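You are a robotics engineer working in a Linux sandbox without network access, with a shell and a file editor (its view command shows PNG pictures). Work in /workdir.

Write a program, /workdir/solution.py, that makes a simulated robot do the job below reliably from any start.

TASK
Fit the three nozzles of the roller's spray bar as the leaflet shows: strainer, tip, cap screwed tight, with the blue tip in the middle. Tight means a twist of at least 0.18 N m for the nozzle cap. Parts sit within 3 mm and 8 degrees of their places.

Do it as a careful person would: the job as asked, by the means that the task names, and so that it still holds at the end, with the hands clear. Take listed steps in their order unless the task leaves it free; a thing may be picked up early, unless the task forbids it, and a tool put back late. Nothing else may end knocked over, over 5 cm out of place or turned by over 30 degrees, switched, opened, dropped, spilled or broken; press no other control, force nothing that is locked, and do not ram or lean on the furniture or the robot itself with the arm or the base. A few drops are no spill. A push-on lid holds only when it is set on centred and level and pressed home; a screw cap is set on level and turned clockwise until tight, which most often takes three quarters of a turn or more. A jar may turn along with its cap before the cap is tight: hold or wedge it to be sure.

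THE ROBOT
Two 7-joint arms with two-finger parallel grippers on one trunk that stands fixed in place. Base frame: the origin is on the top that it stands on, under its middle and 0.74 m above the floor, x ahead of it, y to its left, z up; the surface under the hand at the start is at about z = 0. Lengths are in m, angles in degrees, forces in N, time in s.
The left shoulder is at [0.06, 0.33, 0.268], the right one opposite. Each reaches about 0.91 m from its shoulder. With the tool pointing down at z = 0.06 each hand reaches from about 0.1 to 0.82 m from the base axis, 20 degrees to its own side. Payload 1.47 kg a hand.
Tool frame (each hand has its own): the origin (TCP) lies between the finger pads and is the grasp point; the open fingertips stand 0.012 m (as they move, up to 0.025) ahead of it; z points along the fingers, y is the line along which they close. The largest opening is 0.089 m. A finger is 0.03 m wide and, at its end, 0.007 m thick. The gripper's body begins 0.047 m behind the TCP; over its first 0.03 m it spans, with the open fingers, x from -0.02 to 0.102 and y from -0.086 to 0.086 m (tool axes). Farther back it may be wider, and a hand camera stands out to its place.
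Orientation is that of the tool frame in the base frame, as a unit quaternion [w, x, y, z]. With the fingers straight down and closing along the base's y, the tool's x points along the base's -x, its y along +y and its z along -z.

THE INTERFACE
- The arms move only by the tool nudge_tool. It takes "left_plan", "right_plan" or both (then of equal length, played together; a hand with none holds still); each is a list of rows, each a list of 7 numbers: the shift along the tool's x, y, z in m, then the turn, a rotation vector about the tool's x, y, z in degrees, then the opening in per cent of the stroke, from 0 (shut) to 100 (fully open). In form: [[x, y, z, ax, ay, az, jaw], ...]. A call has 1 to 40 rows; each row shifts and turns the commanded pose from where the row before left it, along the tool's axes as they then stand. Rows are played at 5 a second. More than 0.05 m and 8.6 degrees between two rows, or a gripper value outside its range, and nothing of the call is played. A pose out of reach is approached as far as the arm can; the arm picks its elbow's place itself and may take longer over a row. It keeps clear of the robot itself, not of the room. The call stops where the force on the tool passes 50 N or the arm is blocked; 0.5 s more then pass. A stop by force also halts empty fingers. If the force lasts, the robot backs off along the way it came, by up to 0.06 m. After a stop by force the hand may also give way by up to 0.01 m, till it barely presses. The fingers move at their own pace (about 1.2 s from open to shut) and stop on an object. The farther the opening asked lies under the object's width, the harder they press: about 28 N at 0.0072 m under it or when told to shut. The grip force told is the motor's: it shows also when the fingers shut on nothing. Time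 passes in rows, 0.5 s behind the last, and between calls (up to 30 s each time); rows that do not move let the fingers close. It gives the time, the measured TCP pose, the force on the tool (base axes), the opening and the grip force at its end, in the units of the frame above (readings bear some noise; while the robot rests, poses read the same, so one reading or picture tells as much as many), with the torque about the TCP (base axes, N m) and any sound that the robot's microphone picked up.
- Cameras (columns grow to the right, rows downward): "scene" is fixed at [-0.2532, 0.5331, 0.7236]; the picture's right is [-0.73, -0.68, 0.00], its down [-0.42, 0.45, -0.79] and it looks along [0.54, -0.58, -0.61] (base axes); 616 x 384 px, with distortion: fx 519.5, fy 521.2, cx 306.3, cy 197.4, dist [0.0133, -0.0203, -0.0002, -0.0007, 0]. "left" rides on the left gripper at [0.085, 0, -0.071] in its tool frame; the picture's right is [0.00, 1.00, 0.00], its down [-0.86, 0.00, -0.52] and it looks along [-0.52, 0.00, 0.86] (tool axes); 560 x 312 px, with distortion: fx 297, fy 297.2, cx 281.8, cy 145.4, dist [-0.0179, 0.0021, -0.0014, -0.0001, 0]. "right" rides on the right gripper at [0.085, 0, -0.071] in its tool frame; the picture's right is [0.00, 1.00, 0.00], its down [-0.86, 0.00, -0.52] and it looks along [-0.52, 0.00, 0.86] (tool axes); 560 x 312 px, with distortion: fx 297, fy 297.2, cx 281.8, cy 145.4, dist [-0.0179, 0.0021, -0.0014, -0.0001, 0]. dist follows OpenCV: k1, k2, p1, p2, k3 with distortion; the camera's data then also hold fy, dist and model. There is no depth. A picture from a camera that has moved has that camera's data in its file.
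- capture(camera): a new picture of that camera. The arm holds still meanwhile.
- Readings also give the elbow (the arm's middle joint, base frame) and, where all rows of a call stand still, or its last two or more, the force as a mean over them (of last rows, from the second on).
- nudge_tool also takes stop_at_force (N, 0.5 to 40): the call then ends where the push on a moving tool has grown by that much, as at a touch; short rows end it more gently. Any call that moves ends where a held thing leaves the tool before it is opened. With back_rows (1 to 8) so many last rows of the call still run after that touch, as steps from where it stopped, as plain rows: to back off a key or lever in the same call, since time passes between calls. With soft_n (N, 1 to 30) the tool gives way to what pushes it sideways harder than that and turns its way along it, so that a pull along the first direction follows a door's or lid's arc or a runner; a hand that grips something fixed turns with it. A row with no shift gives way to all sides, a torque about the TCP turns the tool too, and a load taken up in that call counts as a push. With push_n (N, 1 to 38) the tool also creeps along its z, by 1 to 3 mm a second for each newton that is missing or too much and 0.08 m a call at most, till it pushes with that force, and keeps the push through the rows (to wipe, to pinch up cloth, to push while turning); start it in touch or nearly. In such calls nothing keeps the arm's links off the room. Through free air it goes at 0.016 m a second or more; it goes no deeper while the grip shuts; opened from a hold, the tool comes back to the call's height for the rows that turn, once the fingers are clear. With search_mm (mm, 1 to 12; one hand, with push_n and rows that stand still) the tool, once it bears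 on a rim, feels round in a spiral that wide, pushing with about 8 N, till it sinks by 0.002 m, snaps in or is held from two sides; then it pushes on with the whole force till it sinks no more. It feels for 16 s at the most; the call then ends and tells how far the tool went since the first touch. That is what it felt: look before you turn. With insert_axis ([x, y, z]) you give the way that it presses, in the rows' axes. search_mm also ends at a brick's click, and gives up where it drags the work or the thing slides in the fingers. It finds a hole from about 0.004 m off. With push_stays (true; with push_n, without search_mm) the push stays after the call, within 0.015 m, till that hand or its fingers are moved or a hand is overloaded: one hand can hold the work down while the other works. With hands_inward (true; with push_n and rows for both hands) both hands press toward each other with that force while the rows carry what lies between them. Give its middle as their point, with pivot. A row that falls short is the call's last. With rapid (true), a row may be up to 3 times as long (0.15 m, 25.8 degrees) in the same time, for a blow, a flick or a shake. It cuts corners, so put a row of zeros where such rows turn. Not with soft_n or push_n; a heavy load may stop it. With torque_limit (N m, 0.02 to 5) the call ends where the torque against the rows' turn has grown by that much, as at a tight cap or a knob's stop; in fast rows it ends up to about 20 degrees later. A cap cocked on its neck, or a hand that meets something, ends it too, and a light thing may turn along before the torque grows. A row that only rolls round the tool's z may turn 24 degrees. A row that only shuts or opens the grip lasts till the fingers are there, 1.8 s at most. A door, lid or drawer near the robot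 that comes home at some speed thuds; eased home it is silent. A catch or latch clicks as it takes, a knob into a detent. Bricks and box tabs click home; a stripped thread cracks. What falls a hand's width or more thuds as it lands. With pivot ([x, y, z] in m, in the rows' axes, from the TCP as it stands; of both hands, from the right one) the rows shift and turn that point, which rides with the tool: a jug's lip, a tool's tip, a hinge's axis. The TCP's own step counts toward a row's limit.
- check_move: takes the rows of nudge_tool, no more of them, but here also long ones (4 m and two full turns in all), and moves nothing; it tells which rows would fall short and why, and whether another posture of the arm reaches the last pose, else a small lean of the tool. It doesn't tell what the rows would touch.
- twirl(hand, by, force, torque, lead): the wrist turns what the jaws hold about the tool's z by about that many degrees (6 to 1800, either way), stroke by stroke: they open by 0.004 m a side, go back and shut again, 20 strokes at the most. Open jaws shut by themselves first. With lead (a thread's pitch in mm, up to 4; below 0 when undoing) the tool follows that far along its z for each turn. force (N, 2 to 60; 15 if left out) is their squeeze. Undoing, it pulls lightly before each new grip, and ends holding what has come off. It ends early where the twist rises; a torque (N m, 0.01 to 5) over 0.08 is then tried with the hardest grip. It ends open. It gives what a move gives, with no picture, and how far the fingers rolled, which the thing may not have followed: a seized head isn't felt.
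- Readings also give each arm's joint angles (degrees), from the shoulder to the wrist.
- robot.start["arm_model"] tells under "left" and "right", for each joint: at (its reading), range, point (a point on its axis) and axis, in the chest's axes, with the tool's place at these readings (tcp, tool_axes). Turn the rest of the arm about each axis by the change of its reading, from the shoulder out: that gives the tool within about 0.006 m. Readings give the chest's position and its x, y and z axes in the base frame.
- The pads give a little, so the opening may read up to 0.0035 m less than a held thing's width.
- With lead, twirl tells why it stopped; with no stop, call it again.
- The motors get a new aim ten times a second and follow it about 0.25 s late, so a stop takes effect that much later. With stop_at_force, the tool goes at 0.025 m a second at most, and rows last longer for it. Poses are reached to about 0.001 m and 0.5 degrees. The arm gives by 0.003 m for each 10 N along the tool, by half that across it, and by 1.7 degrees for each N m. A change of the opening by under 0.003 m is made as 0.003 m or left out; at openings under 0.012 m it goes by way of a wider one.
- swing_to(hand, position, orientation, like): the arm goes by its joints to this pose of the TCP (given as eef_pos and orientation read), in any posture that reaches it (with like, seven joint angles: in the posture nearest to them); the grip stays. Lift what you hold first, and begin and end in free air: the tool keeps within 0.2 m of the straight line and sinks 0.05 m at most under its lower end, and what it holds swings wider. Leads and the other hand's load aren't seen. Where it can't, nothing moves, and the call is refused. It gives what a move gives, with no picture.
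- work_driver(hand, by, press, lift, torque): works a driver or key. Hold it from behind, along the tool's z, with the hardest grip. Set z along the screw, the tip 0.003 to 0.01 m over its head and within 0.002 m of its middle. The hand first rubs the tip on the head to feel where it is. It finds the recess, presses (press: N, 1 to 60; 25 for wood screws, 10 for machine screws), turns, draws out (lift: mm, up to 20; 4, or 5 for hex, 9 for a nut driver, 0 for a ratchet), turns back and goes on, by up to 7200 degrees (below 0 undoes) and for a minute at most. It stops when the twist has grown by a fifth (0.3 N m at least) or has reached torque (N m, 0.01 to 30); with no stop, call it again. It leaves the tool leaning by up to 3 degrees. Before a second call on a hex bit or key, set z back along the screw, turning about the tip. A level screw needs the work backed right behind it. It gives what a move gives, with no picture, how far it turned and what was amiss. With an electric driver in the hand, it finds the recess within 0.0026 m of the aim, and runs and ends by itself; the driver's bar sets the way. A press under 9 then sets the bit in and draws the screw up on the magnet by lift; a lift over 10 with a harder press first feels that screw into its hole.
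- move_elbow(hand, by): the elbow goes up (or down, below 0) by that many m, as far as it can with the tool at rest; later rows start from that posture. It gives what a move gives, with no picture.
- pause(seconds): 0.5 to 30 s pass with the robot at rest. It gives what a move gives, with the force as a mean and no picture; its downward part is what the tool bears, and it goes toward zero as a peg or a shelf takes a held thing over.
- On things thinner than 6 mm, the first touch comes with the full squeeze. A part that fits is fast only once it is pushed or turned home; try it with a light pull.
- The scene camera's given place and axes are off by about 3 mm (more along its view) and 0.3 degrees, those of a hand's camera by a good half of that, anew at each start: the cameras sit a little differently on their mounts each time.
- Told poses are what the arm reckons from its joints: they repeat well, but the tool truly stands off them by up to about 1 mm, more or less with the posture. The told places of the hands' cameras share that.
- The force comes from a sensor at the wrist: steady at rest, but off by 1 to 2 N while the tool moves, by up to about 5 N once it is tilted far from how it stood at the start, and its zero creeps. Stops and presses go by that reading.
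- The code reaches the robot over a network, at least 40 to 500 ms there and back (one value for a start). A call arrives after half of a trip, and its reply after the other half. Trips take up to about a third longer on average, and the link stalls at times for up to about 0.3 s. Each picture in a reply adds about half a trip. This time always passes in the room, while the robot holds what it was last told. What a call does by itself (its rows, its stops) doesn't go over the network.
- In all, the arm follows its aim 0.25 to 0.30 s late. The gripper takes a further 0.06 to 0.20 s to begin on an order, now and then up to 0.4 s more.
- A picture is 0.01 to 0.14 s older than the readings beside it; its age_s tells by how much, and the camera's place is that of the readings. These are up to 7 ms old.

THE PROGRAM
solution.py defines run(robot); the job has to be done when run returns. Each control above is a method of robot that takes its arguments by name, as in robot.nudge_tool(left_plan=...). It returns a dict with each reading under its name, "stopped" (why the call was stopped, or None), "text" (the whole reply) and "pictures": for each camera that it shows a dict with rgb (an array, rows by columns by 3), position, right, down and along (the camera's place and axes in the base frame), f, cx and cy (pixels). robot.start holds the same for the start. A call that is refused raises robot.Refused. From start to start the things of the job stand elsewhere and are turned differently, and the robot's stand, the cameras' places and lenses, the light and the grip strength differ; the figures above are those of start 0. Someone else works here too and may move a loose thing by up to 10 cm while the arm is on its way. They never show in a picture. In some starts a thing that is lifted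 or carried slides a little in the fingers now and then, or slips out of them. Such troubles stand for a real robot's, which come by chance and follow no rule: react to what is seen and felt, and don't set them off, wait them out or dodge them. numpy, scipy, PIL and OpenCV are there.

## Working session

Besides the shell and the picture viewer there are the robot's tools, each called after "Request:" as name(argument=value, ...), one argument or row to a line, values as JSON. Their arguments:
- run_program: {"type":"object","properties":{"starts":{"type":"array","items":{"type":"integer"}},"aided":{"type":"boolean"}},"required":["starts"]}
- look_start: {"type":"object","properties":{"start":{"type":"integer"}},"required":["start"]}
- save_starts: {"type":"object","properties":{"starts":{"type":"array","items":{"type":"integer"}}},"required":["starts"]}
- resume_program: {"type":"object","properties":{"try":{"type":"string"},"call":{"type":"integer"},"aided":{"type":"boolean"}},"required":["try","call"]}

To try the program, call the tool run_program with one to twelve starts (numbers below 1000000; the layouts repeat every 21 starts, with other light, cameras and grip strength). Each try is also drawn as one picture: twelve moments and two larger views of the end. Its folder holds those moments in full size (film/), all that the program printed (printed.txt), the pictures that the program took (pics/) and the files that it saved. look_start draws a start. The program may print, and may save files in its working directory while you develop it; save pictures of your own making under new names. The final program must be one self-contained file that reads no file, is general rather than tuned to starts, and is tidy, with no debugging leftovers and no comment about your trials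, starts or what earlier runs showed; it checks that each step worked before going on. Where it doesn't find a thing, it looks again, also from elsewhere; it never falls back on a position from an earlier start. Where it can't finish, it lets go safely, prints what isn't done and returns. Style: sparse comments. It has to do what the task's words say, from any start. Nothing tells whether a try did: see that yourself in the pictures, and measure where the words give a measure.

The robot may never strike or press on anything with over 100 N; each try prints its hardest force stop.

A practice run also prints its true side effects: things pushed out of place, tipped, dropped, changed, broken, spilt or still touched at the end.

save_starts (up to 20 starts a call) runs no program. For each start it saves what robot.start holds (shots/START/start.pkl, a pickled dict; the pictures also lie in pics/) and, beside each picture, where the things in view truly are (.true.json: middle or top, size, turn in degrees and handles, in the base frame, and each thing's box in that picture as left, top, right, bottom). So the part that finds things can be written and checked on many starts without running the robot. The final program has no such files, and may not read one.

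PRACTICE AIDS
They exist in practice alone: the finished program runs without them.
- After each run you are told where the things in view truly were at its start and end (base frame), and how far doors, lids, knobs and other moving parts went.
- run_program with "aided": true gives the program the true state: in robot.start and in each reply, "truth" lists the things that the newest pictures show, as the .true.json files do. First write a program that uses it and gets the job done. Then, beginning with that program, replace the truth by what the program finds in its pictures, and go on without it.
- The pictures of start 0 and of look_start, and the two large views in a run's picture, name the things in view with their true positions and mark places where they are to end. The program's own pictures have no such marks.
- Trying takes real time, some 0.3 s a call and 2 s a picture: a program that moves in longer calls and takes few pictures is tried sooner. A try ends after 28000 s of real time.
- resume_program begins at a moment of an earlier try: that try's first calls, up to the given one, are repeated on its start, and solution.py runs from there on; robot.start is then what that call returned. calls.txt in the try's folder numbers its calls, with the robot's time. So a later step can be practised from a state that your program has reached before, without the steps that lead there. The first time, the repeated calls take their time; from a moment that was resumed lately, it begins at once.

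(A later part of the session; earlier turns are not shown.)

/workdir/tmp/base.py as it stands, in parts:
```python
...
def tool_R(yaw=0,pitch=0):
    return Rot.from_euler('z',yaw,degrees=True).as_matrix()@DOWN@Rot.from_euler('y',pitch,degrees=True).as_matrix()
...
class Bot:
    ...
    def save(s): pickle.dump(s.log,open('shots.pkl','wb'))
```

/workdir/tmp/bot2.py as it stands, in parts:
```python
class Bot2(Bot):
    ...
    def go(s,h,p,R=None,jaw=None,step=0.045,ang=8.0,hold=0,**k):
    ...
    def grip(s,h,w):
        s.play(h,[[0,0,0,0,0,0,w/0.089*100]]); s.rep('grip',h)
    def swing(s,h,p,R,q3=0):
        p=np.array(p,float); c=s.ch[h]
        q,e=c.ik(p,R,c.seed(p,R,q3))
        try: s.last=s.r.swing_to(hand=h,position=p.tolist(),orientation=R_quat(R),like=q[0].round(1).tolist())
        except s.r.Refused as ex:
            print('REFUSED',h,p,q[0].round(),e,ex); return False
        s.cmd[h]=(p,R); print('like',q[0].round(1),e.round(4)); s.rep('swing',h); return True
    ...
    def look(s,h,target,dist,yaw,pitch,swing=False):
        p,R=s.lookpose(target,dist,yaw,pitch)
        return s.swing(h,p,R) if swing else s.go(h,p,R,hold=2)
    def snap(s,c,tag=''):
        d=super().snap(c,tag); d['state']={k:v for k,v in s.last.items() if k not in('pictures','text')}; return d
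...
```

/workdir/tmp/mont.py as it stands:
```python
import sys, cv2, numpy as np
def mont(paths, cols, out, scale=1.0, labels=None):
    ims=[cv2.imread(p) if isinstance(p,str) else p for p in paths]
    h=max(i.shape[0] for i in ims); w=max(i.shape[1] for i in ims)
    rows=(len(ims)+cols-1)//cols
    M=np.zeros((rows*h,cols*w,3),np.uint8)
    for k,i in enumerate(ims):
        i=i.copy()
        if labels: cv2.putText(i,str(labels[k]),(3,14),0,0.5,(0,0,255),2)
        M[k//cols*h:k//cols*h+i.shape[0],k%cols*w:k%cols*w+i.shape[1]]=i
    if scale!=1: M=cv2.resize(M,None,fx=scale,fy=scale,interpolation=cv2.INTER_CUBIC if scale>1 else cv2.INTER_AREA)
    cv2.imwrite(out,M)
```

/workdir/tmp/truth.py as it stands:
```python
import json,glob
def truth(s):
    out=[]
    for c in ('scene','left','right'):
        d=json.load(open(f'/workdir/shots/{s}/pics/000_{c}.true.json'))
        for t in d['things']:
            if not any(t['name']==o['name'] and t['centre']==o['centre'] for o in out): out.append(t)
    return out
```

```bash
cd /workdir; cat runs/011_start0/printed.txt | cut -c1-170 | tail -n +14 | head -60
```

```text
8 [0.3291, -0.0004, 0.1112] [-2.4, -2.7, 0.7] [0.03, 0.0, 0.01] 0.0328 -67.4 None 
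9 [0.3291, -0.0003, 0.1112] [-2.5, -2.9, 0.6] [0.01, -0.02, 0.02] 0.0328 -76.7 None 
10 [0.3292, -0.0003, 0.1112] [-0.4, -0.7, 0.6] [-0.02, 0.02, -0.01] 0.0328 -85.9 None 
11 [0.3291, -0.0003, 0.1111] [-2.1, -1.5, 0.7] [-0.04, -0.04, -0.03] 0.0328 -94.9 None 
12 [0.329, -0.0003, 0.1111] [-0.5, -0.5, 0.5] [-0.03, -0.03, -0.02] 0.0328 -103.2 None 
13 [0.3291, -0.0003, 0.111] [-0.3, -0.5, 0.8] [0.05, 0.02, 0.01] 0.0328 -112.6 None 
14 [0.3291, -0.0003, 0.111] [0.5, -0.9, 0.0] [0.07, 0.0, -0.01] 0.0328 -121.7 None 
15 [0.3292, -0.0002, 0.1109] [0.0, -0.5, 0.4] [0.01, -0.03, -0.02] 0.0328 -130.8 None 
16 [0.3292, -0.0003, 0.111] [0.4, -0.6, 0.4] [0.04, 0.03, -0.02] 0.0328 -139.3 None 
17 [0.3292, -0.0003, 0.111] [0.4, -0.6, 0.4] [0.04, 0.03, -0.02] 0.0328 -148.3 None 
18 [0.3292, -0.0003, 0.1109] [1.0, -1.1, 0.3] [0.03, 0.02, -0.01] 0.0328 -157.4 None 
19 [0.3292, -0.0003, 0.1109] [1.1, -1.5, -2.9] [0.04, -0.04, 0.01] 0.0328 -166.2 None 
   truth [(' cap', [0.33, 0.0, 0.093], 150.0, 0)]
grip left [ 3.292e-01 -3.000e-04  1.105e-01] err [-0.2  0.1  1. ] deg 0.19 t 244.8 F [0.1, -0.9, 0.5] M [0.14, 0.02, -0.01] w 0.0596 0.1 [31.5, 2.0, 19.4, 135.8, -1.0, 42
   truth [(' cap', [0.33, 0.0, 0.093], 150.0, 0)]
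grip left [ 3.292e-01 -3.000e-04  1.105e-01] err [ 0.3 -0.2  1.4] deg 179.96 t 249.1 F [-1.7, -2.5, 0.6] M [0.07, 0.01, -0.02] w 0.0328 28.3 [33.8, 2.0, 17.1, 135.6, -1.0
0 [0.3295, -0.0006, 0.1118] [-0.4, -0.6, 0.4] [0.05, -0.03, -0.02] 0.0328 4.7 None 
1 [0.3294, -0.0006, 0.1118] [-1.7, -2.4, 0.5] [0.09, 0.01, 0.01] 0.0328 -4.6 None 
2 [0.3294, -0.0006, 0.1118] [-1.8, -2.2, 0.5] [0.06, 0.0, 0.02] 0.0328 -13.3 None 
3 [0.3293, -0.0006, 0.1117] [-1.3, -2.1, 0.4] [0.04, 0.06, 0.03] 0.0328 -22.3 None 
4 [0.3292, -0.0006, 0.1117] [-2.1, -2.5, 0.6] [0.09, -0.11, -0.01] 0.0328 -31.3 None 
5 [0.3291, -0.0006, 0.1116] [-2.6, -2.3, 1.0] [0.05, -0.04, 0.01] 0.0328 -40.2 None 
6 [0.3291, -0.0005, 0.1116] [-2.5, -2.2, 0.6] [-0.01, -0.06, 0.01] 0.0328 -49.6 None 
7 [0.3291, -0.0004, 0.1116] [-2.2, -2.8, 0.4] [0.02, -0.01, -0.01] 0.0328 -58.3 None 
8 [0.3291, -0.0004, 0.1115] [-2.0, -2.5, 0.5] [-0.01, -0.07, 0.0] 0.0328 -67.6 None 
9 [0.3291, -0.0003, 0.1115] [-2.4, -1.8, 1.1] [-0.01, -0.09, 0.02] 0.0328 -76.8 None 
10 [0.3292, -0.0003, 0.1115] [-0.7, -3.4, 0.4] [0.13, 0.12, 0.02] 0.0328 -85.9 None 
11 [0.3292, -0.0003, 0.1114] [-1.8, -2.6, 0.9] [0.18, 0.13, 0.0] 0.0328 -94.8 None 
12 [0.3292, -0.0003, 0.1113] [-0.5, -1.0, 0.4] [0.09, -0.01, -0.02] 0.0328 -103.5 None 
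13 [0.3291, -0.0003, 0.1113] [-0.1, -1.0, 0.5] [0.12, 0.06, 0.0] 0.0328 -112.5 None 
14 [0.3291, -0.0003, 0.1112] [-0.1, -1.0, 0.6] [0.12, 0.06, 0.0] 0.0328 -121.3 None 
15 [0.3291, -0.0003, 0.1112] [-1.9, -2.1, 0.6] [0.06, -0.01, 0.0] 0.0328 -130.2 None 
16 [0.3291, -0.0003, 0.1112] [-0.2, -0.9, 0.5] [0.09, 0.01, -0.01] 0.0328 -139.2 None 
17 [0.329, -0.0003, 0.1111] [-1.4, -2.9, 0.4] [0.15, 0.06, 0.01] 0.0328 -148.1 None 
18 [0.3291, -0.0002, 0.111] [-0.1, -0.6, 0.4] [0.06, 0.01, -0.01] 0.0328 -157.2 None 
19 [0.3291, -0.0002, 0.111] [0.8, -1.2, 0.6] [0.09, 0.04, -0.01] 0.0328 -166.1 None 
   truth [(' cap', [0.33, 0.0, 0.093], -29.0, 0)]
grip left [ 3.292e-01 -3.000e-04  1.105e-01] err [-0.2  0.1  1.2] deg 0.28 t 285.4 F [0.5, -0.6, 0.4] M [0.1, 0.08, -0.01] w 0.0596 0.1 [29.1, 2.0, 21.8, 135.7, -1.1, 42.
   truth [(' cap', [0.33, 0.0, 0.093], -29.0, 0)]
grip left [ 3.292e-01 -3.000e-04  1.105e-01] err [0.1 0.  0.9] deg 179.75 t 289.7 F [-1.3, -2.0, 1.0] M [0.08, 0.01, -0.02] w 0.0328 27.4 [31.8, 2.1, 19.0, 135.5, -0.7, 4
```

```bash
cd /workdir; tail -5 runs/011_start0/calls.txt
```

```text
223 285.5 s capture
224 288.0 s nudge_tool
225 289.7 s nudge_tool
226 290.9 s nudge_tool
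227 291.0 s capture
```

Request:
resume_program(
  try="011_start0",
  call=221,
  aided=true,
)

```text
start 0: the program ran to its end; ended at 374 s after 71 calls; force stops 0; side effects: none; picture: runs/012_start0/film.png
truly, at the start (base frame, m): nozzle strainer middle [0.256, 0.1, 0.016], turned -150.0 degrees; red spray tip middle [0.071, -0.175, 0.011], turned -18.0 degrees; nozzle strainer middle [0.222, -0.09, 0.016], turned -124.0 degrees; blue spray tip middle [0.231, 0.029, 0.011], turned 2.0 degrees; nozzle strainer middle [0.099, 0.126, 0.016], turned -104.0 degrees; red spray tip middle [0.378, -0.306, 0.011], turned -60.0 degrees; nozzle cap middle [0.383, 0.049, 0.009], turned -75.0 degrees; nozzle cap middle [0.289, -0.013, 0.009], turned 100.0 degrees; nozzle cap middle [0.158, -0.085, 0.009], turned 57.0 degrees; spray bar leaflet middle [0.551, 0.056, 0.133], turned -93.0 degrees; hose clips box middle [0.665, 0.47, 0.045], turned -84.0 degrees
truly, at the end (base frame, m): nozzle strainer middle [0.256, 0.1, 0.016], turned -150.0 degrees; red spray tip middle [0.071, -0.175, 0.011], turned -18.0 degrees; blue spray tip middle [0.33, 0.0, 0.099], turned 3.0 degrees; nozzle strainer middle [0.099, 0.126, 0.016], turned -104.0 degrees; red spray tip middle [0.378, -0.306, 0.011], turned -60.0 degrees; nozzle cap middle [0.383, 0.049, 0.009], turned -75.0 degrees; nozzle cap middle [0.289, -0.013, 0.009], turned 100.0 degrees; nozzle cap middle [0.33, 0.0, 0.092], turned 72.0 degrees; spray bar leaflet middle [0.551, 0.056, 0.133], turned -93.0 degrees; penetrating oil can middle [0.665, -0.52, 0.099], turned -90.0 degrees

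6 [0.3292, -0.0003, 0.111] [0.3, 0.0, 1.1] [0.08, 0.04, 0.17] 0.0328 -37.0 None 
   truth [(' cap', [0.33, 0.0, 0.092], 102.0, 0)]
7 [0.3292, -0.0003, 0.111] [0.1, -0.9, 0.7] [0.05, -0.14, 0.21] 0.0328 -40.1 None 
8 [0.3292, -0.0002, 0.111] [0.2, -0.3, 0.5] [0.05, -0.01, 0.18] 0.0328 -43.0 None 
9 [0.3293, 0.0, 0.111] [0.3, 0.5, 0.9] [0.03, 0.07, 0.21] 0.0328 -46.2 None 
   truth [(' cap', [0.33, 0.0, 0.092], 100.0, 0)]
10 [0.3293, 0.0, 0.111] [0.1, -0.4, 0.9] [0.05, 0.07, 0.24] 0.0328 -48.9 None 
11 [0.3294, 0.0005, 0.1112] [0.1, 0.0, 0.8] [0.06, 0.06, 0.25] 0.0328 -52.1 None 
12 [0.3295, 0.0006, 0.1112] [0.3, -0.6, 0.8] [0.09, 0.0, 0.31] 0.0328 -55.0 None 
   truth [(' cap', [0.33, 0.0, 0.092], 99.0, 0)]
13 [0.3295, 0.0006, 0.1112] [0.1, -0.3, 1.0] [0.09, 0.05, 0.21] 0.0328 -58.2 None 
14 [0.3296, 0.0007, 0.1112] [0.5, -0.6, 0.6] [0.02, -0.05, 0.12] 0.0328 -61.2 None 
15 [0.3293, -0.0, 0.1112] [0.3, -0.1, 1.1] [0.05, 0.13, 0.16] 0.0328 -64.0 None 
   truth [(' cap', [0.33, 0.0, 0.092], 99.0, 0)]
16 [0.3295, 0.0002, 0.1112] [1.0, -0.2, 0.5] [0.13, 0.13, 0.2] 0.0328 -66.9 None 
17 [0.3294, 0.0001, 0.1112] [-0.8, -0.5, 0.9] [-0.11, -0.07, 0.25] 0.0328 -69.9 None 
18 [0.3294, -0.0, 0.1112] [0.7, -2.9, 0.6] [-0.07, -0.14, 0.3] 0.0328 -73.1 None 
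   truth [(' cap', [0.33, 0.0, 0.092], 96.0, 0)]
19 [0.3294, -0.0, 0.1112] [2.4, -3.7, 0.4] [0.25, 0.19, 0.36] 0.0328 -75.7 None 
20 [0.3294, -0.0003, 0.1108] [2.1, -3.3, 0.6] [0.02, 0.14, 0.36] 0.0328 -78.6 None 
21 [0.3293, -0.0003, 0.1108] [-1.4, 0.7, 0.6] [-0.2, -0.21, 0.63] 0.0328 -81.6 None 
   truth [(' cap', [0.33, 0.0, 0.092], 89.0, 0)]
22 [0.3293, -0.0003, 0.1109] [-1.4, 1.1, 1.3] [-0.27, -0.15, 0.76] 0.0328 -84.6 None 
23 [0.3292, -0.0004, 0.1108] [0.4, -2.0, 0.6] [0.17, 0.21, 0.72] 0.0328 -87.1 None 
24 [0.3292, -0.0004, 0.1109] [1.4, -4.1, 0.8] [0.0, 0.18, 0.63] 0.0328 -89.8 None 
   truth [(' cap', [0.33, 0.0, 0.092], 80.0, 0)]
25 [0.3292, -0.0004, 0.1109] [-0.5, -0.6, 0.8] [-0.11, 0.2, 0.75] 0.0328 -92.9 None 
26 [0.3293, -0.0004, 0.1109] [-0.6, -1.5, 0.6] [0.16, 0.03, 0.83] 0.0328 -96.1 None 
27 [0.3292, -0.0004, 0.1109] [-0.4, -0.5, 0.7] [0.19, -0.06, 1.25] 0.0332 -98.6 None 
   truth [(' cap', [0.33, 0.0, 0.092], 72.0, 0)]
   truth [(' cap', [0.33, 0.0, 0.092], 72.0, 0)]
grip left [ 3.293e-01 -2.000e-04  1.109e-01] err [-0.2 -0.3 -0.1] deg 65.83 t 371.8 F [0.1, -0.3, 0.3] M [0.06, 0.03, 0.0] w 0.0601 0.0 [27.7, 1.9, 23.2, 136.0, -1.3, 42.0, -100.2]  
   truth [(' cap', [0.33, 0.0, 0.092], 72.0, 0)]
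```

```bash
cd /workdir; cat runs/012_start0/printed.txt | cut -c1-150 | head -70
```

```text
grip left [ 3.293e-01 -2.000e-04  1.109e-01] err [-0.2 -0.1  1.1] deg 0.00 t 285.4 F [0.2, -0.5, 0.3] M [0.09, 0.03, 0.0] w 0.0596 0.0 [29.1, 2.0, 21.
   truth [(' cap', [0.33, 0.0, 0.093], -29.0, 0)]
back left [ 3.293e-01 -2.000e-04  1.109e-01] err [0.2 0.  0.8] deg 179.89 t 288.0 F [0.1, -0.5, 0.5] M [0.09, 0.02, -0.01] w 0.0596 0.1 [31.8, 2.1, 19
grip left [ 3.293e-01 -2.000e-04  1.109e-01] err [ 0.1 -0.2  0.8] deg 180.00 t 289.7 F [-1.3, -2.0, 1.0] M [0.08, 0.01, -0.02] w 0.0328 27.9 [31.8, 2.
   truth [(' cap', [0.33, 0.0, 0.093], -29.0, 0)]
0 [0.3294, -0.0005, 0.1117] [0.2, -1.0, 0.6] [0.12, 0.05, -0.02] 0.0328 4.5 None 
1 [0.3294, -0.0005, 0.1117] [0.2, -0.1, 0.5] [0.04, 0.02, -0.02] 0.0328 -4.4 None 
2 [0.3294, -0.0005, 0.1116] [0.2, -0.3, 0.3] [0.08, 0.03, 0.01] 0.0328 -13.6 None 
3 [0.3293, -0.0004, 0.1116] [0.2, -0.5, 0.7] [0.1, 0.03, -0.01] 0.0328 -22.8 None 
4 [0.3293, -0.0004, 0.1115] [-2.1, -2.4, 0.5] [0.07, -0.02, -0.03] 0.0328 -31.9 None 
5 [0.3292, -0.0004, 0.1115] [-2.1, -2.5, 0.6] [0.06, -0.1, 0.02] 0.0328 -40.4 None 
6 [0.3291, -0.0002, 0.1113] [-2.2, -2.2, 0.7] [0.05, -0.03, -0.01] 0.0328 -49.6 None 
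7 [0.3291, -0.0001, 0.1113] [-2.0, -2.5, 0.4] [0.03, -0.08, 0.02] 0.0328 -58.3 None 
8 [0.3291, -0.0002, 0.1112] [-0.7, -1.1, 0.6] [-0.01, -0.1, -0.01] 0.0328 -66.9 None 
9 [0.3292, -0.0, 0.1112] [0.2, -0.8, 0.9] [0.09, 0.06, 0.01] 0.0328 -76.7 None 
10 [0.3291, -0.0001, 0.1111] [-1.8, -2.3, 0.7] [0.04, 0.03, -0.02] 0.0328 -85.5 None 
11 [0.3292, -0.0001, 0.1111] [-0.1, -0.5, 0.9] [0.07, 0.03, -0.02] 0.0328 -94.5 None 
12 [0.3292, -0.0001, 0.1111] [0.0, -0.4, 1.0] [0.05, 0.01, 0.0] 0.0328 -103.5 None 
13 [0.3292, -0.0001, 0.111] [-0.1, -0.6, 0.5] [0.08, 0.0, -0.01] 0.0328 -112.4 None 
14 [0.3292, -0.0001, 0.111] [0.0, -0.7, 0.6] [0.09, 0.01, -0.01] 0.0328 -121.4 None 
15 [0.3292, -0.0001, 0.111] [0.1, -0.5, 0.9] [0.07, 0.01, -0.01] 0.0328 -130.4 None 
16 [0.3292, -0.0001, 0.1109] [0.9, -0.9, 0.4] [0.08, 0.05, -0.02] 0.0328 -139.6 None 
17 [0.3292, -0.0001, 0.1109] [0.3, -0.6, 0.6] [0.05, -0.02, 0.0] 0.0328 -148.6 None 
18 [0.3293, -0.0001, 0.1108] [1.0, -1.4, 0.4] [0.08, 0.0, -0.02] 0.0328 -157.4 None 
19 [0.3292, -0.0001, 0.1108] [1.5, -1.9, -2.6] [0.09, 0.01, -0.03] 0.0328 -166.3 None 
   truth [(' cap', [0.33, 0.0, 0.092], 151.0, 0)]
grip left [ 3.293e-01 -2.000e-04  1.109e-01] err [-0.3  0.3  0.4] deg 0.16 t 327.0 F [-0.1, -0.7, 0.8] M [0.11, 0.0, -0.01] w 0.0596 0.1 [27.3, 2.0, 2
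   truth [(' cap', [0.33, 0.0, 0.092], 151.0, 0)]
grip left [ 3.293e-01 -2.000e-04  1.109e-01] err [-0.3 -0.3  0.3] deg 179.89 t 331.3 F [-2.1, -1.2, 1.0] M [0.07, 0.1, -0.03] w 0.0328 27.7 [30.4, 2.0
0 [0.329, -0.0005, 0.1112] [-0.3, -0.8, 0.5] [0.11, 0.02, -0.01] 0.0328 4.5 None 
1 [0.3291, -0.0004, 0.1112] [-0.1, -0.3, 0.6] [0.05, -0.01, 0.0] 0.0328 -4.6 None 
2 [0.3291, -0.0004, 0.1111] [0.5, -0.3, 0.8] [0.08, 0.06, -0.02] 0.0328 -13.2 None 
3 [0.3292, -0.0004, 0.1111] [0.1, -0.1, 0.4] [0.05, -0.01, 0.01] 0.0328 -22.4 None 
4 [0.3292, -0.0004, 0.111] [0.4, -0.9, 0.9] [0.08, -0.04, 0.09] 0.0328 -31.2 None 
5 [0.3292, -0.0004, 0.111] [1.2, -1.4, 0.7] [0.02, 0.13, 0.19] 0.0328 -34.3 None 
6 [0.3292, -0.0003, 0.111] [0.3, 0.0, 1.1] [0.08, 0.04, 0.17] 0.0328 -37.0 None 
   truth [(' cap', [0.33, 0.0, 0.092], 102.0, 0)]
7 [0.3292, -0.0003, 0.111] [0.1, -0.9, 0.7] [0.05, -0.14, 0.21] 0.0328 -40.1 None 
8 [0.3292, -0.0002, 0.111] [0.2, -0.3, 0.5] [0.05, -0.01, 0.18] 0.0328 -43.0 None 
9 [0.3293, 0.0, 0.111] [0.3, 0.5, 0.9] [0.03, 0.07, 0.21] 0.0328 -46.2 None 
   truth [(' cap', [0.33, 0.0, 0.092], 100.0, 0)]
10 [0.3293, 0.0, 0.111] [0.1, -0.4, 0.9] [0.05, 0.07, 0.24] 0.0328 -48.9 None 
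11 [0.3294, 0.0005, 0.1112] [0.1, 0.0, 0.8] [0.06, 0.06, 0.25] 0.0328 -52.1 None 
12 [0.3295, 0.0006, 0.1112] [0.3, -0.6, 0.8] [0.09, 0.0, 0.31] 0.0328 -55.0 None 
   truth [(' cap', [0.33, 0.0, 0.092], 99.0, 0)]
13 [0.3295, 0.0006, 0.1112] [0.1, -0.3, 1.0] [0.09, 0.05, 0.21] 0.0328 -58.2 None 
14 [0.3296, 0.0007, 0.1112] [0.5, -0.6, 0.6] [0.02, -0.05, 0.12] 0.0328 -61.2 None 
15 [0.3293, -0.0, 0.1112] [0.3, -0.1, 1.1] [0.05, 0.13, 0.16] 0.0328 -64.0 None 
   truth [(' cap', [0.33, 0.0, 0.092], 99.0, 0)]
16 [0.3295, 0.0002, 0.1112] [1.0, -0.2, 0.5] [0.13, 0.13, 0.2] 0.0328 -66.9 None 
17 [0.3294, 0.0001, 0.1112] [-0.8, -0.5, 0.9] [-0.11, -0.07, 0.25] 0.0328 -69.9 None 
18 [0.3294, -0.0, 0.1112] [0.7, -2.9, 0.6] [-0.07, -0.14, 0.3] 0.0328 -73.1 None 
   truth [(' cap', [0.33, 0.0, 0.092], 96.0, 0)]
19 [0.3294, -0.0, 0.1112] [2.4, -3.7, 0.4] [0.25, 0.19, 0.36] 0.0328 -75.7 None 
20 [0.3294, -0.0003, 0.1108] [2.1, -3.3, 0.6] [0.02, 0.14, 0.36] 0.0328 -78.6 None 
21 [0.3293, -0.0003, 0.1108] [-1.4, 0.7, 0.6] [-0.2, -0.21, 0.63] 0.0328 -81.6 None 
   truth [(' cap', [0.33, 0.0, 0.092], 89.0, 0)]
22 [0.3293, -0.0003, 0.1109] [-1.4, 1.1, 1.3] [-0.27, -0.15, 0.76] 0.0328 -84.6 None 
23 [0.3292, -0.0004, 0.1108] [0.4, -2.0, 0.6] [0.17, 0.21, 0.72] 0.0328 -87.1 None 
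24 [0.3292, -0.0004, 0.1109] [1.4, -4.1, 0.8] [0.0, 0.18, 0.63] 0.0328 -89.8 None 
   truth [(' cap', [0.33, 0.0, 0.092], 80.0, 0)]
25 [0.3292, -0.0004, 0.1109] [-0.5, -0.6, 0.8] [-0.11, 0.2, 0.75] 0.0328 -92.9 None 
26 [0.3293, -0.0004, 0.1109] [-0.6, -1.5, 0.6] [0.16, 0.03, 0.83] 0.0328 -96.1 None 
27 [0.3292, -0.0004, 0.1109] [-0.4, -0.5, 0.7] [0.19, -0.06, 1.25] 0.0332 -98.6 None 
   truth [(' cap', [0.33, 0.0, 0.092], 72.0, 0)]
   truth [(' cap', [0.33, 0.0, 0.092], 72.0, 0)]
grip left [ 3.293e-01 -2.000e-04  1.109e-01] err [-0.2 -0.3 -0.1] deg 65.83 t 371.8 F [0.1, -0.3, 0.3] M [0.06, 0.03, 0.0] w 0.0601 0.0 [27.7, 1.9, 23
   truth [(' cap', [0.33, 0.0, 0.092], 72.0, 0)]
```

```bash
cd /workdir/tmp; python3 -c "
from truth import *
from mont import *
for s in range(40):
    print(s,[(t['name'][:6],t['centre'][:2],t['yaw']) for t in truth(s) if 'oil' in t['name'] or 'box' in t['name']],end=' ') if any('oil' in t['name'] or 'box' in t['name'] for t in truth(s)) else None
mont([f'../shots/{i}/pics/000_scene.png' for i in (13,34,6,27,32,22)],3,'v.png',labels=(13,34,6,27,32,22))
"
```

```text
0 [('hose c', [0.665, 0.47], -84.0)] 2 [('hose c', [0.665, 0.42], -84.0)] 3 [('hose c', [0.665, 0.37], -84.0)] 4 [('hose c', [0.665, 0.42], -84.0)] 7 [('hose c', [0.665, 0.42], -84.0)] 8 [('hose c', [0.665, 0.57], -84.0)] 9 [('hose c', [0.665, 0.27], -84.0)] 10 [('hose c', [0.665, 0.32], -84.0)] 12 [('hose c', [0.665, 0.37], -84.0)] 14 [('penetr', [0.615, -0.67], -90.0)] 16 [('hose c', [0.665, 0.47], -84.0)] 17 [('hose c', [0.615, 0.32], -84.0)] 18 [('hose c', [0.665, 0.42], -84.0)] 24 [('hose c', [0.665, 0.37], -84.0)] 25 [('hose c', [0.665, 0.42], -84.0)] 28 [('hose c', [0.665, 0.42], -84.0)] 30 [('hose c', [0.665, 0.27], -84.0), ('penetr', [0.665, -0.72], -90.0)] 31 [('penetr',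 [0.665, -0.67], -90.0)] 33 [('hose c', [0.665, 0.37], -84.0)] 35 [('penetr', [0.615, -0.67], -90.0)] 36 [('hose c', [0.665, 0.42], -84.0)] 38 [('hose c', [0.615, 0.32], -84.0)] 39 [('hose c', [0.665, 0.42], -84.0)] 
```

View /workdir/tmp/v.png

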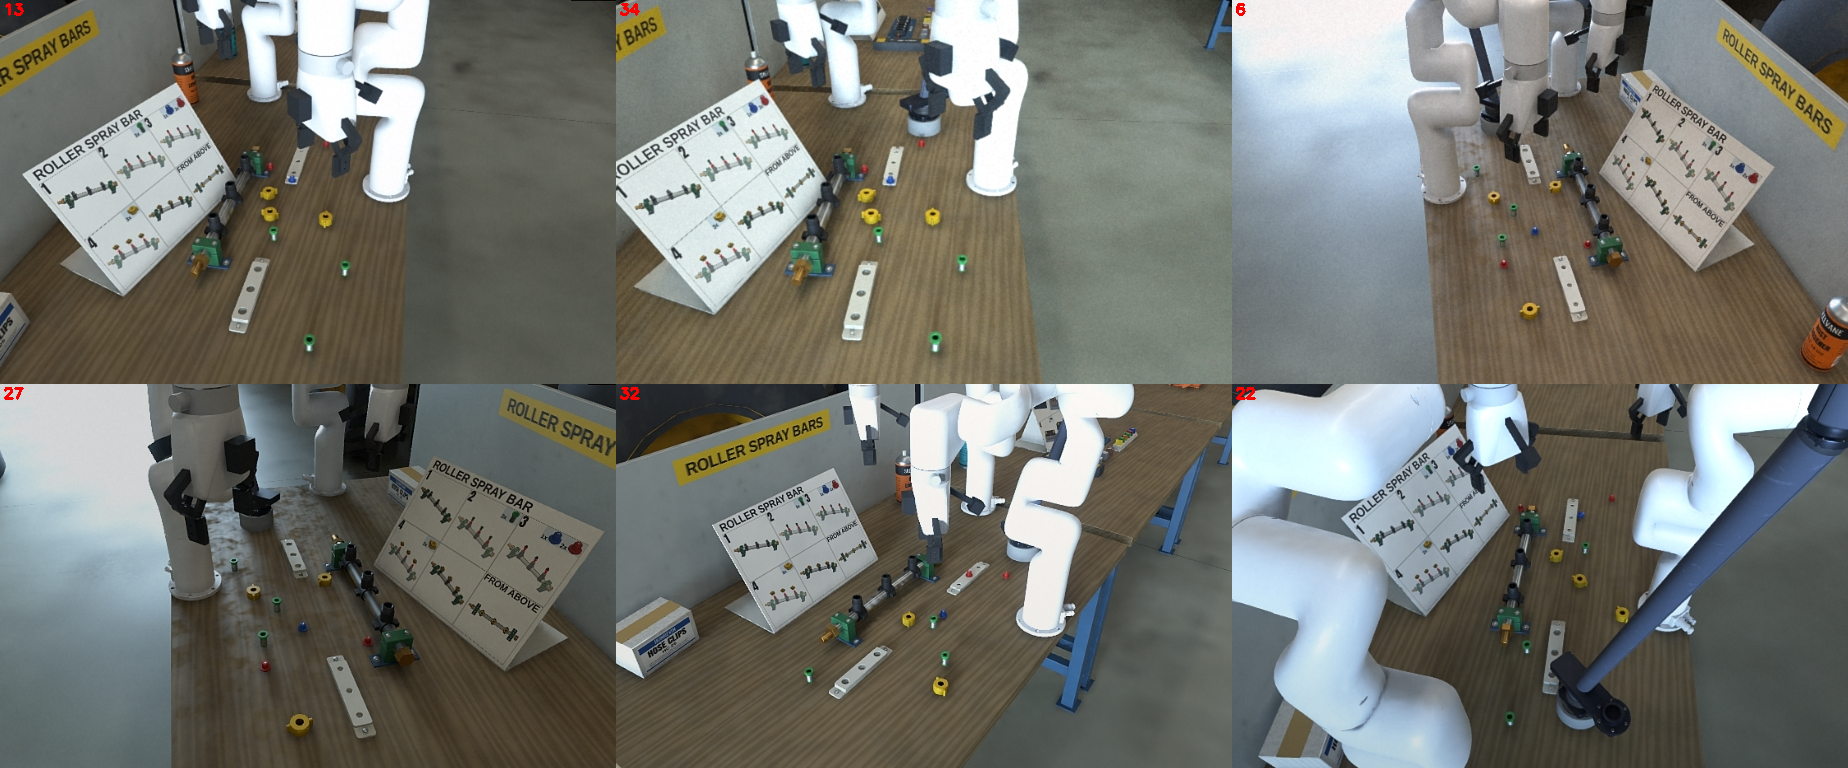

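```bash
cd /workdir; cat > tmp/e7.py <<'E'
def run(robot):
    b=Bot2(robot)
    P=np.array([0.3,0.2,0.25])
    b.swing('left',P,tool_R(-180,0))
    b.look('right',P+[0,0,0.06],0.36,90,-59,True) or b.look('right',P+[0,0,0.06],0.36,-270,-59,True)
    b.snap('right','side')
    b.go('left',P,tool_R(-90,0),hold=2)
    for w in (0.089,0.05,0.021):
        b.grip('left',w); b.snap('right','back')
    b.go('left',P,tool_R(-180,0),hold=2);b.go('left',P,tool_R(-270,0),hold=2); b.snap('right','front')
    b.go('left',P+[0,0,-0.06],tool_R(-270,0),hold=2); b.snap('right','front')
    b.go('left',P+[0,0,-0.06],tool_R(-180,0),hold=2); b.snap('right','side')
    b.go('left',P+[0,-0.15,0.06],tool_R(-180,0),hold=2); b.snap('right','side')
    b.go('left',P+[0,-0.15,0.06],tool_R(-90,0),hold=2); b.grip('left',0.04); b.snap('right','back')
    b.save()
E
cat tmp/base.py tmp/kin.py tmp/bot2.py tmp/e7.py > solution.py
```

```text
(no output)
```

Request:
run_program(
  starts=[0],
)

```text
start 0: the program ran to its end; ended at 37 s after 22 calls; force stops 0; side effects: none; picture: runs/013_start0/film.png
truly, at the start (base frame, m): nozzle strainer middle [0.256, 0.1, 0.016], turned -150.0 degrees; red spray tip middle [0.071, -0.175, 0.011], turned -18.0 degrees; nozzle strainer middle [0.222, -0.09, 0.016], turned -124.0 degrees; blue spray tip middle [0.231, 0.029, 0.011], turned 2.0 degrees; nozzle strainer middle [0.099, 0.126, 0.016], turned -104.0 degrees; red spray tip middle [0.378, -0.306, 0.011], turned -60.0 degrees; nozzle cap middle [0.383, 0.049, 0.009], turned -75.0 degrees; nozzle cap middle [0.289, -0.013, 0.009], turned 100.0 degrees; nozzle cap middle [0.158, -0.085, 0.009], turned 57.0 degrees; spray bar leaflet middle [0.551, 0.056, 0.133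], turned -93.0 degrees; hose clips box middle [0.665, 0.47, 0.045], turned -84.0 degrees
truly, at the end (base frame, m): red spray tip middle [0.071, -0.175, 0.011], turned -18.0 degrees; nozzle strainer middle [0.222, -0.09, 0.016], turned -124.0 degrees; nozzle strainer middle [0.099, 0.126, 0.016], turned -104.0 degrees; nozzle cap middle [0.383, 0.049, 0.009], turned -75.0 degrees; nozzle cap middle [0.158, -0.085, 0.009], turned 57.0 degrees; spray bar leaflet middle [0.551, 0.056, 0.133], turned -93.0 degrees
like [ 28.4 -41.2   0.  148.2   0.   73.   28.4] [0.]
swing left [0.3  0.2  0.25] err [-0.3  0.1  0.1] deg 0.16 t 4.0 F [0.3, -0.1, 0.0] M [0.01, 0.04, 0.0] w 0.0889 0.1 [28.3, -41.3, 0.2, 148.3, 0.0, 72.9, 28.3]  
like [ 22.1 -45.5   0.  153.5  63.8  62.2  84.8] [0.]
swing right [ 0.3    -0.0554  0.3455] err [ 0.2 -0.2  0.1] deg 0.26 t 9.2 F [-0.8, 0.2, 0.3] M [-0.06, -0.07, -0.12] w 0.0889 0.1 [21.3, -45.3, 0.3, 153.4, 64.2, 63.0, 84.4]  
go left [0.3  0.2  0.25] err [-0.2  0.   0.1] deg 0.26 t 12.9 F [0.3, -0.3, 0.2] M [0.04, 0.04, 0.0] w 0.0889 0.0 [4.7, -43.6, 18.9, 147.7, 13.2, 74.9, 105.1]  
grip left [0.3  0.2  0.25] err [-0.2  0.   0. ] deg 0.26 t 13.8 F [0.1, -0.2, 0.2] M [0.03, 0.01, 0.0] w 0.0889 0.1 [4.7, -43.6, 18.9, 147.7, 13.2, 74.9, 105.0]  
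grip left [0.3  0.2  0.25] err [-0.2  0.   0. ] deg 0.26 t 15.5 F [0.1, -0.3, 0.2] M [0.03, 0.01, 0.0] w 0.0499 0.1 [4.7, -43.6, 18.9, 147.7, 13.2, 74.9, 105.0]  
grip left [0.3  0.2  0.25] err [-0.2  0.   0. ] deg 0.26 t 17.1 F [0.0, -0.3, 0.0] M [0.04, 0.0, 0.0] w 0.0209 0.1 [4.7, -43.6, 18.9, 147.7, 13.2, 74.8, 105.0]  
go left [0.3  0.2  0.25] err [-0.3  0.4  0. ] deg 0.11 t 20.8 F [0.0, -0.1, 0.3] M [0.02, 0.0, 0.0] w 0.0209 0.1 [26.2, -41.3, 1.8, 148.3, 1.2, 72.9, 27.2]  
go left [0.3  0.2  0.25] err [ 0.   0.  -0.4] deg 0.26 t 24.2 F [0.1, -0.2, -0.1] M [0.02, 0.0, 0.0] w 0.0209 0.0 [49.7, -43.2, -17.0, 148.0, -11.8, 74.2, -49.7]  
go left [0.3  0.2  0.19] err [-0.4  0.1  0.1] deg 0.26 t 25.9 F [0.2, -0.2, 0.1] M [0.03, 0.01, 0.0] w 0.0209 0.1 [48.6, -40.8, -18.8, 156.5, -13.4, 63.3, -49.7]  
go left [0.3  0.2  0.19] err [-0.2  0.   0. ] deg 0.16 t 29.5 F [0.1, -0.2, 0.1] M [0.03, 0.01, 0.0] w 0.0209 0.1 [28.4, -38.6, 0.1, 156.7, 0.0, 61.8, 28.6]  
go left [0.3  0.05 0.31] err [ 0.2 -0.   0.2] deg 0.00 t 31.8 F [0.3, -0.1, 0.0] M [0.01, 0.04, -0.01] w 0.0209 0.0 [33.3, -22.2, 13.4, 124.7, 5.1, 77.0, 44.6]  
go left [0.3  0.05 0.31] err [ 0.1 -0.1 -0.3] deg 0.20 t 35.4 F [0.3, -0.2, 0.3] M [0.03, 0.03, 0.0] w 0.0209 0.1 [18.8, -24.0, 25.1, 124.4, 10.2, 77.9, 129.8]  
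grip left [0.3  0.05 0.31] err [ 0.1 -0.1 -0.3] deg 0.20 t 36.6 F [0.0, -0.1, 0.2] M [0.01, -0.01, -0.01] w 0.04 0.0 [18.8, -24.0, 25.1, 124.4, 10.2, 77.8, 129.8]
```

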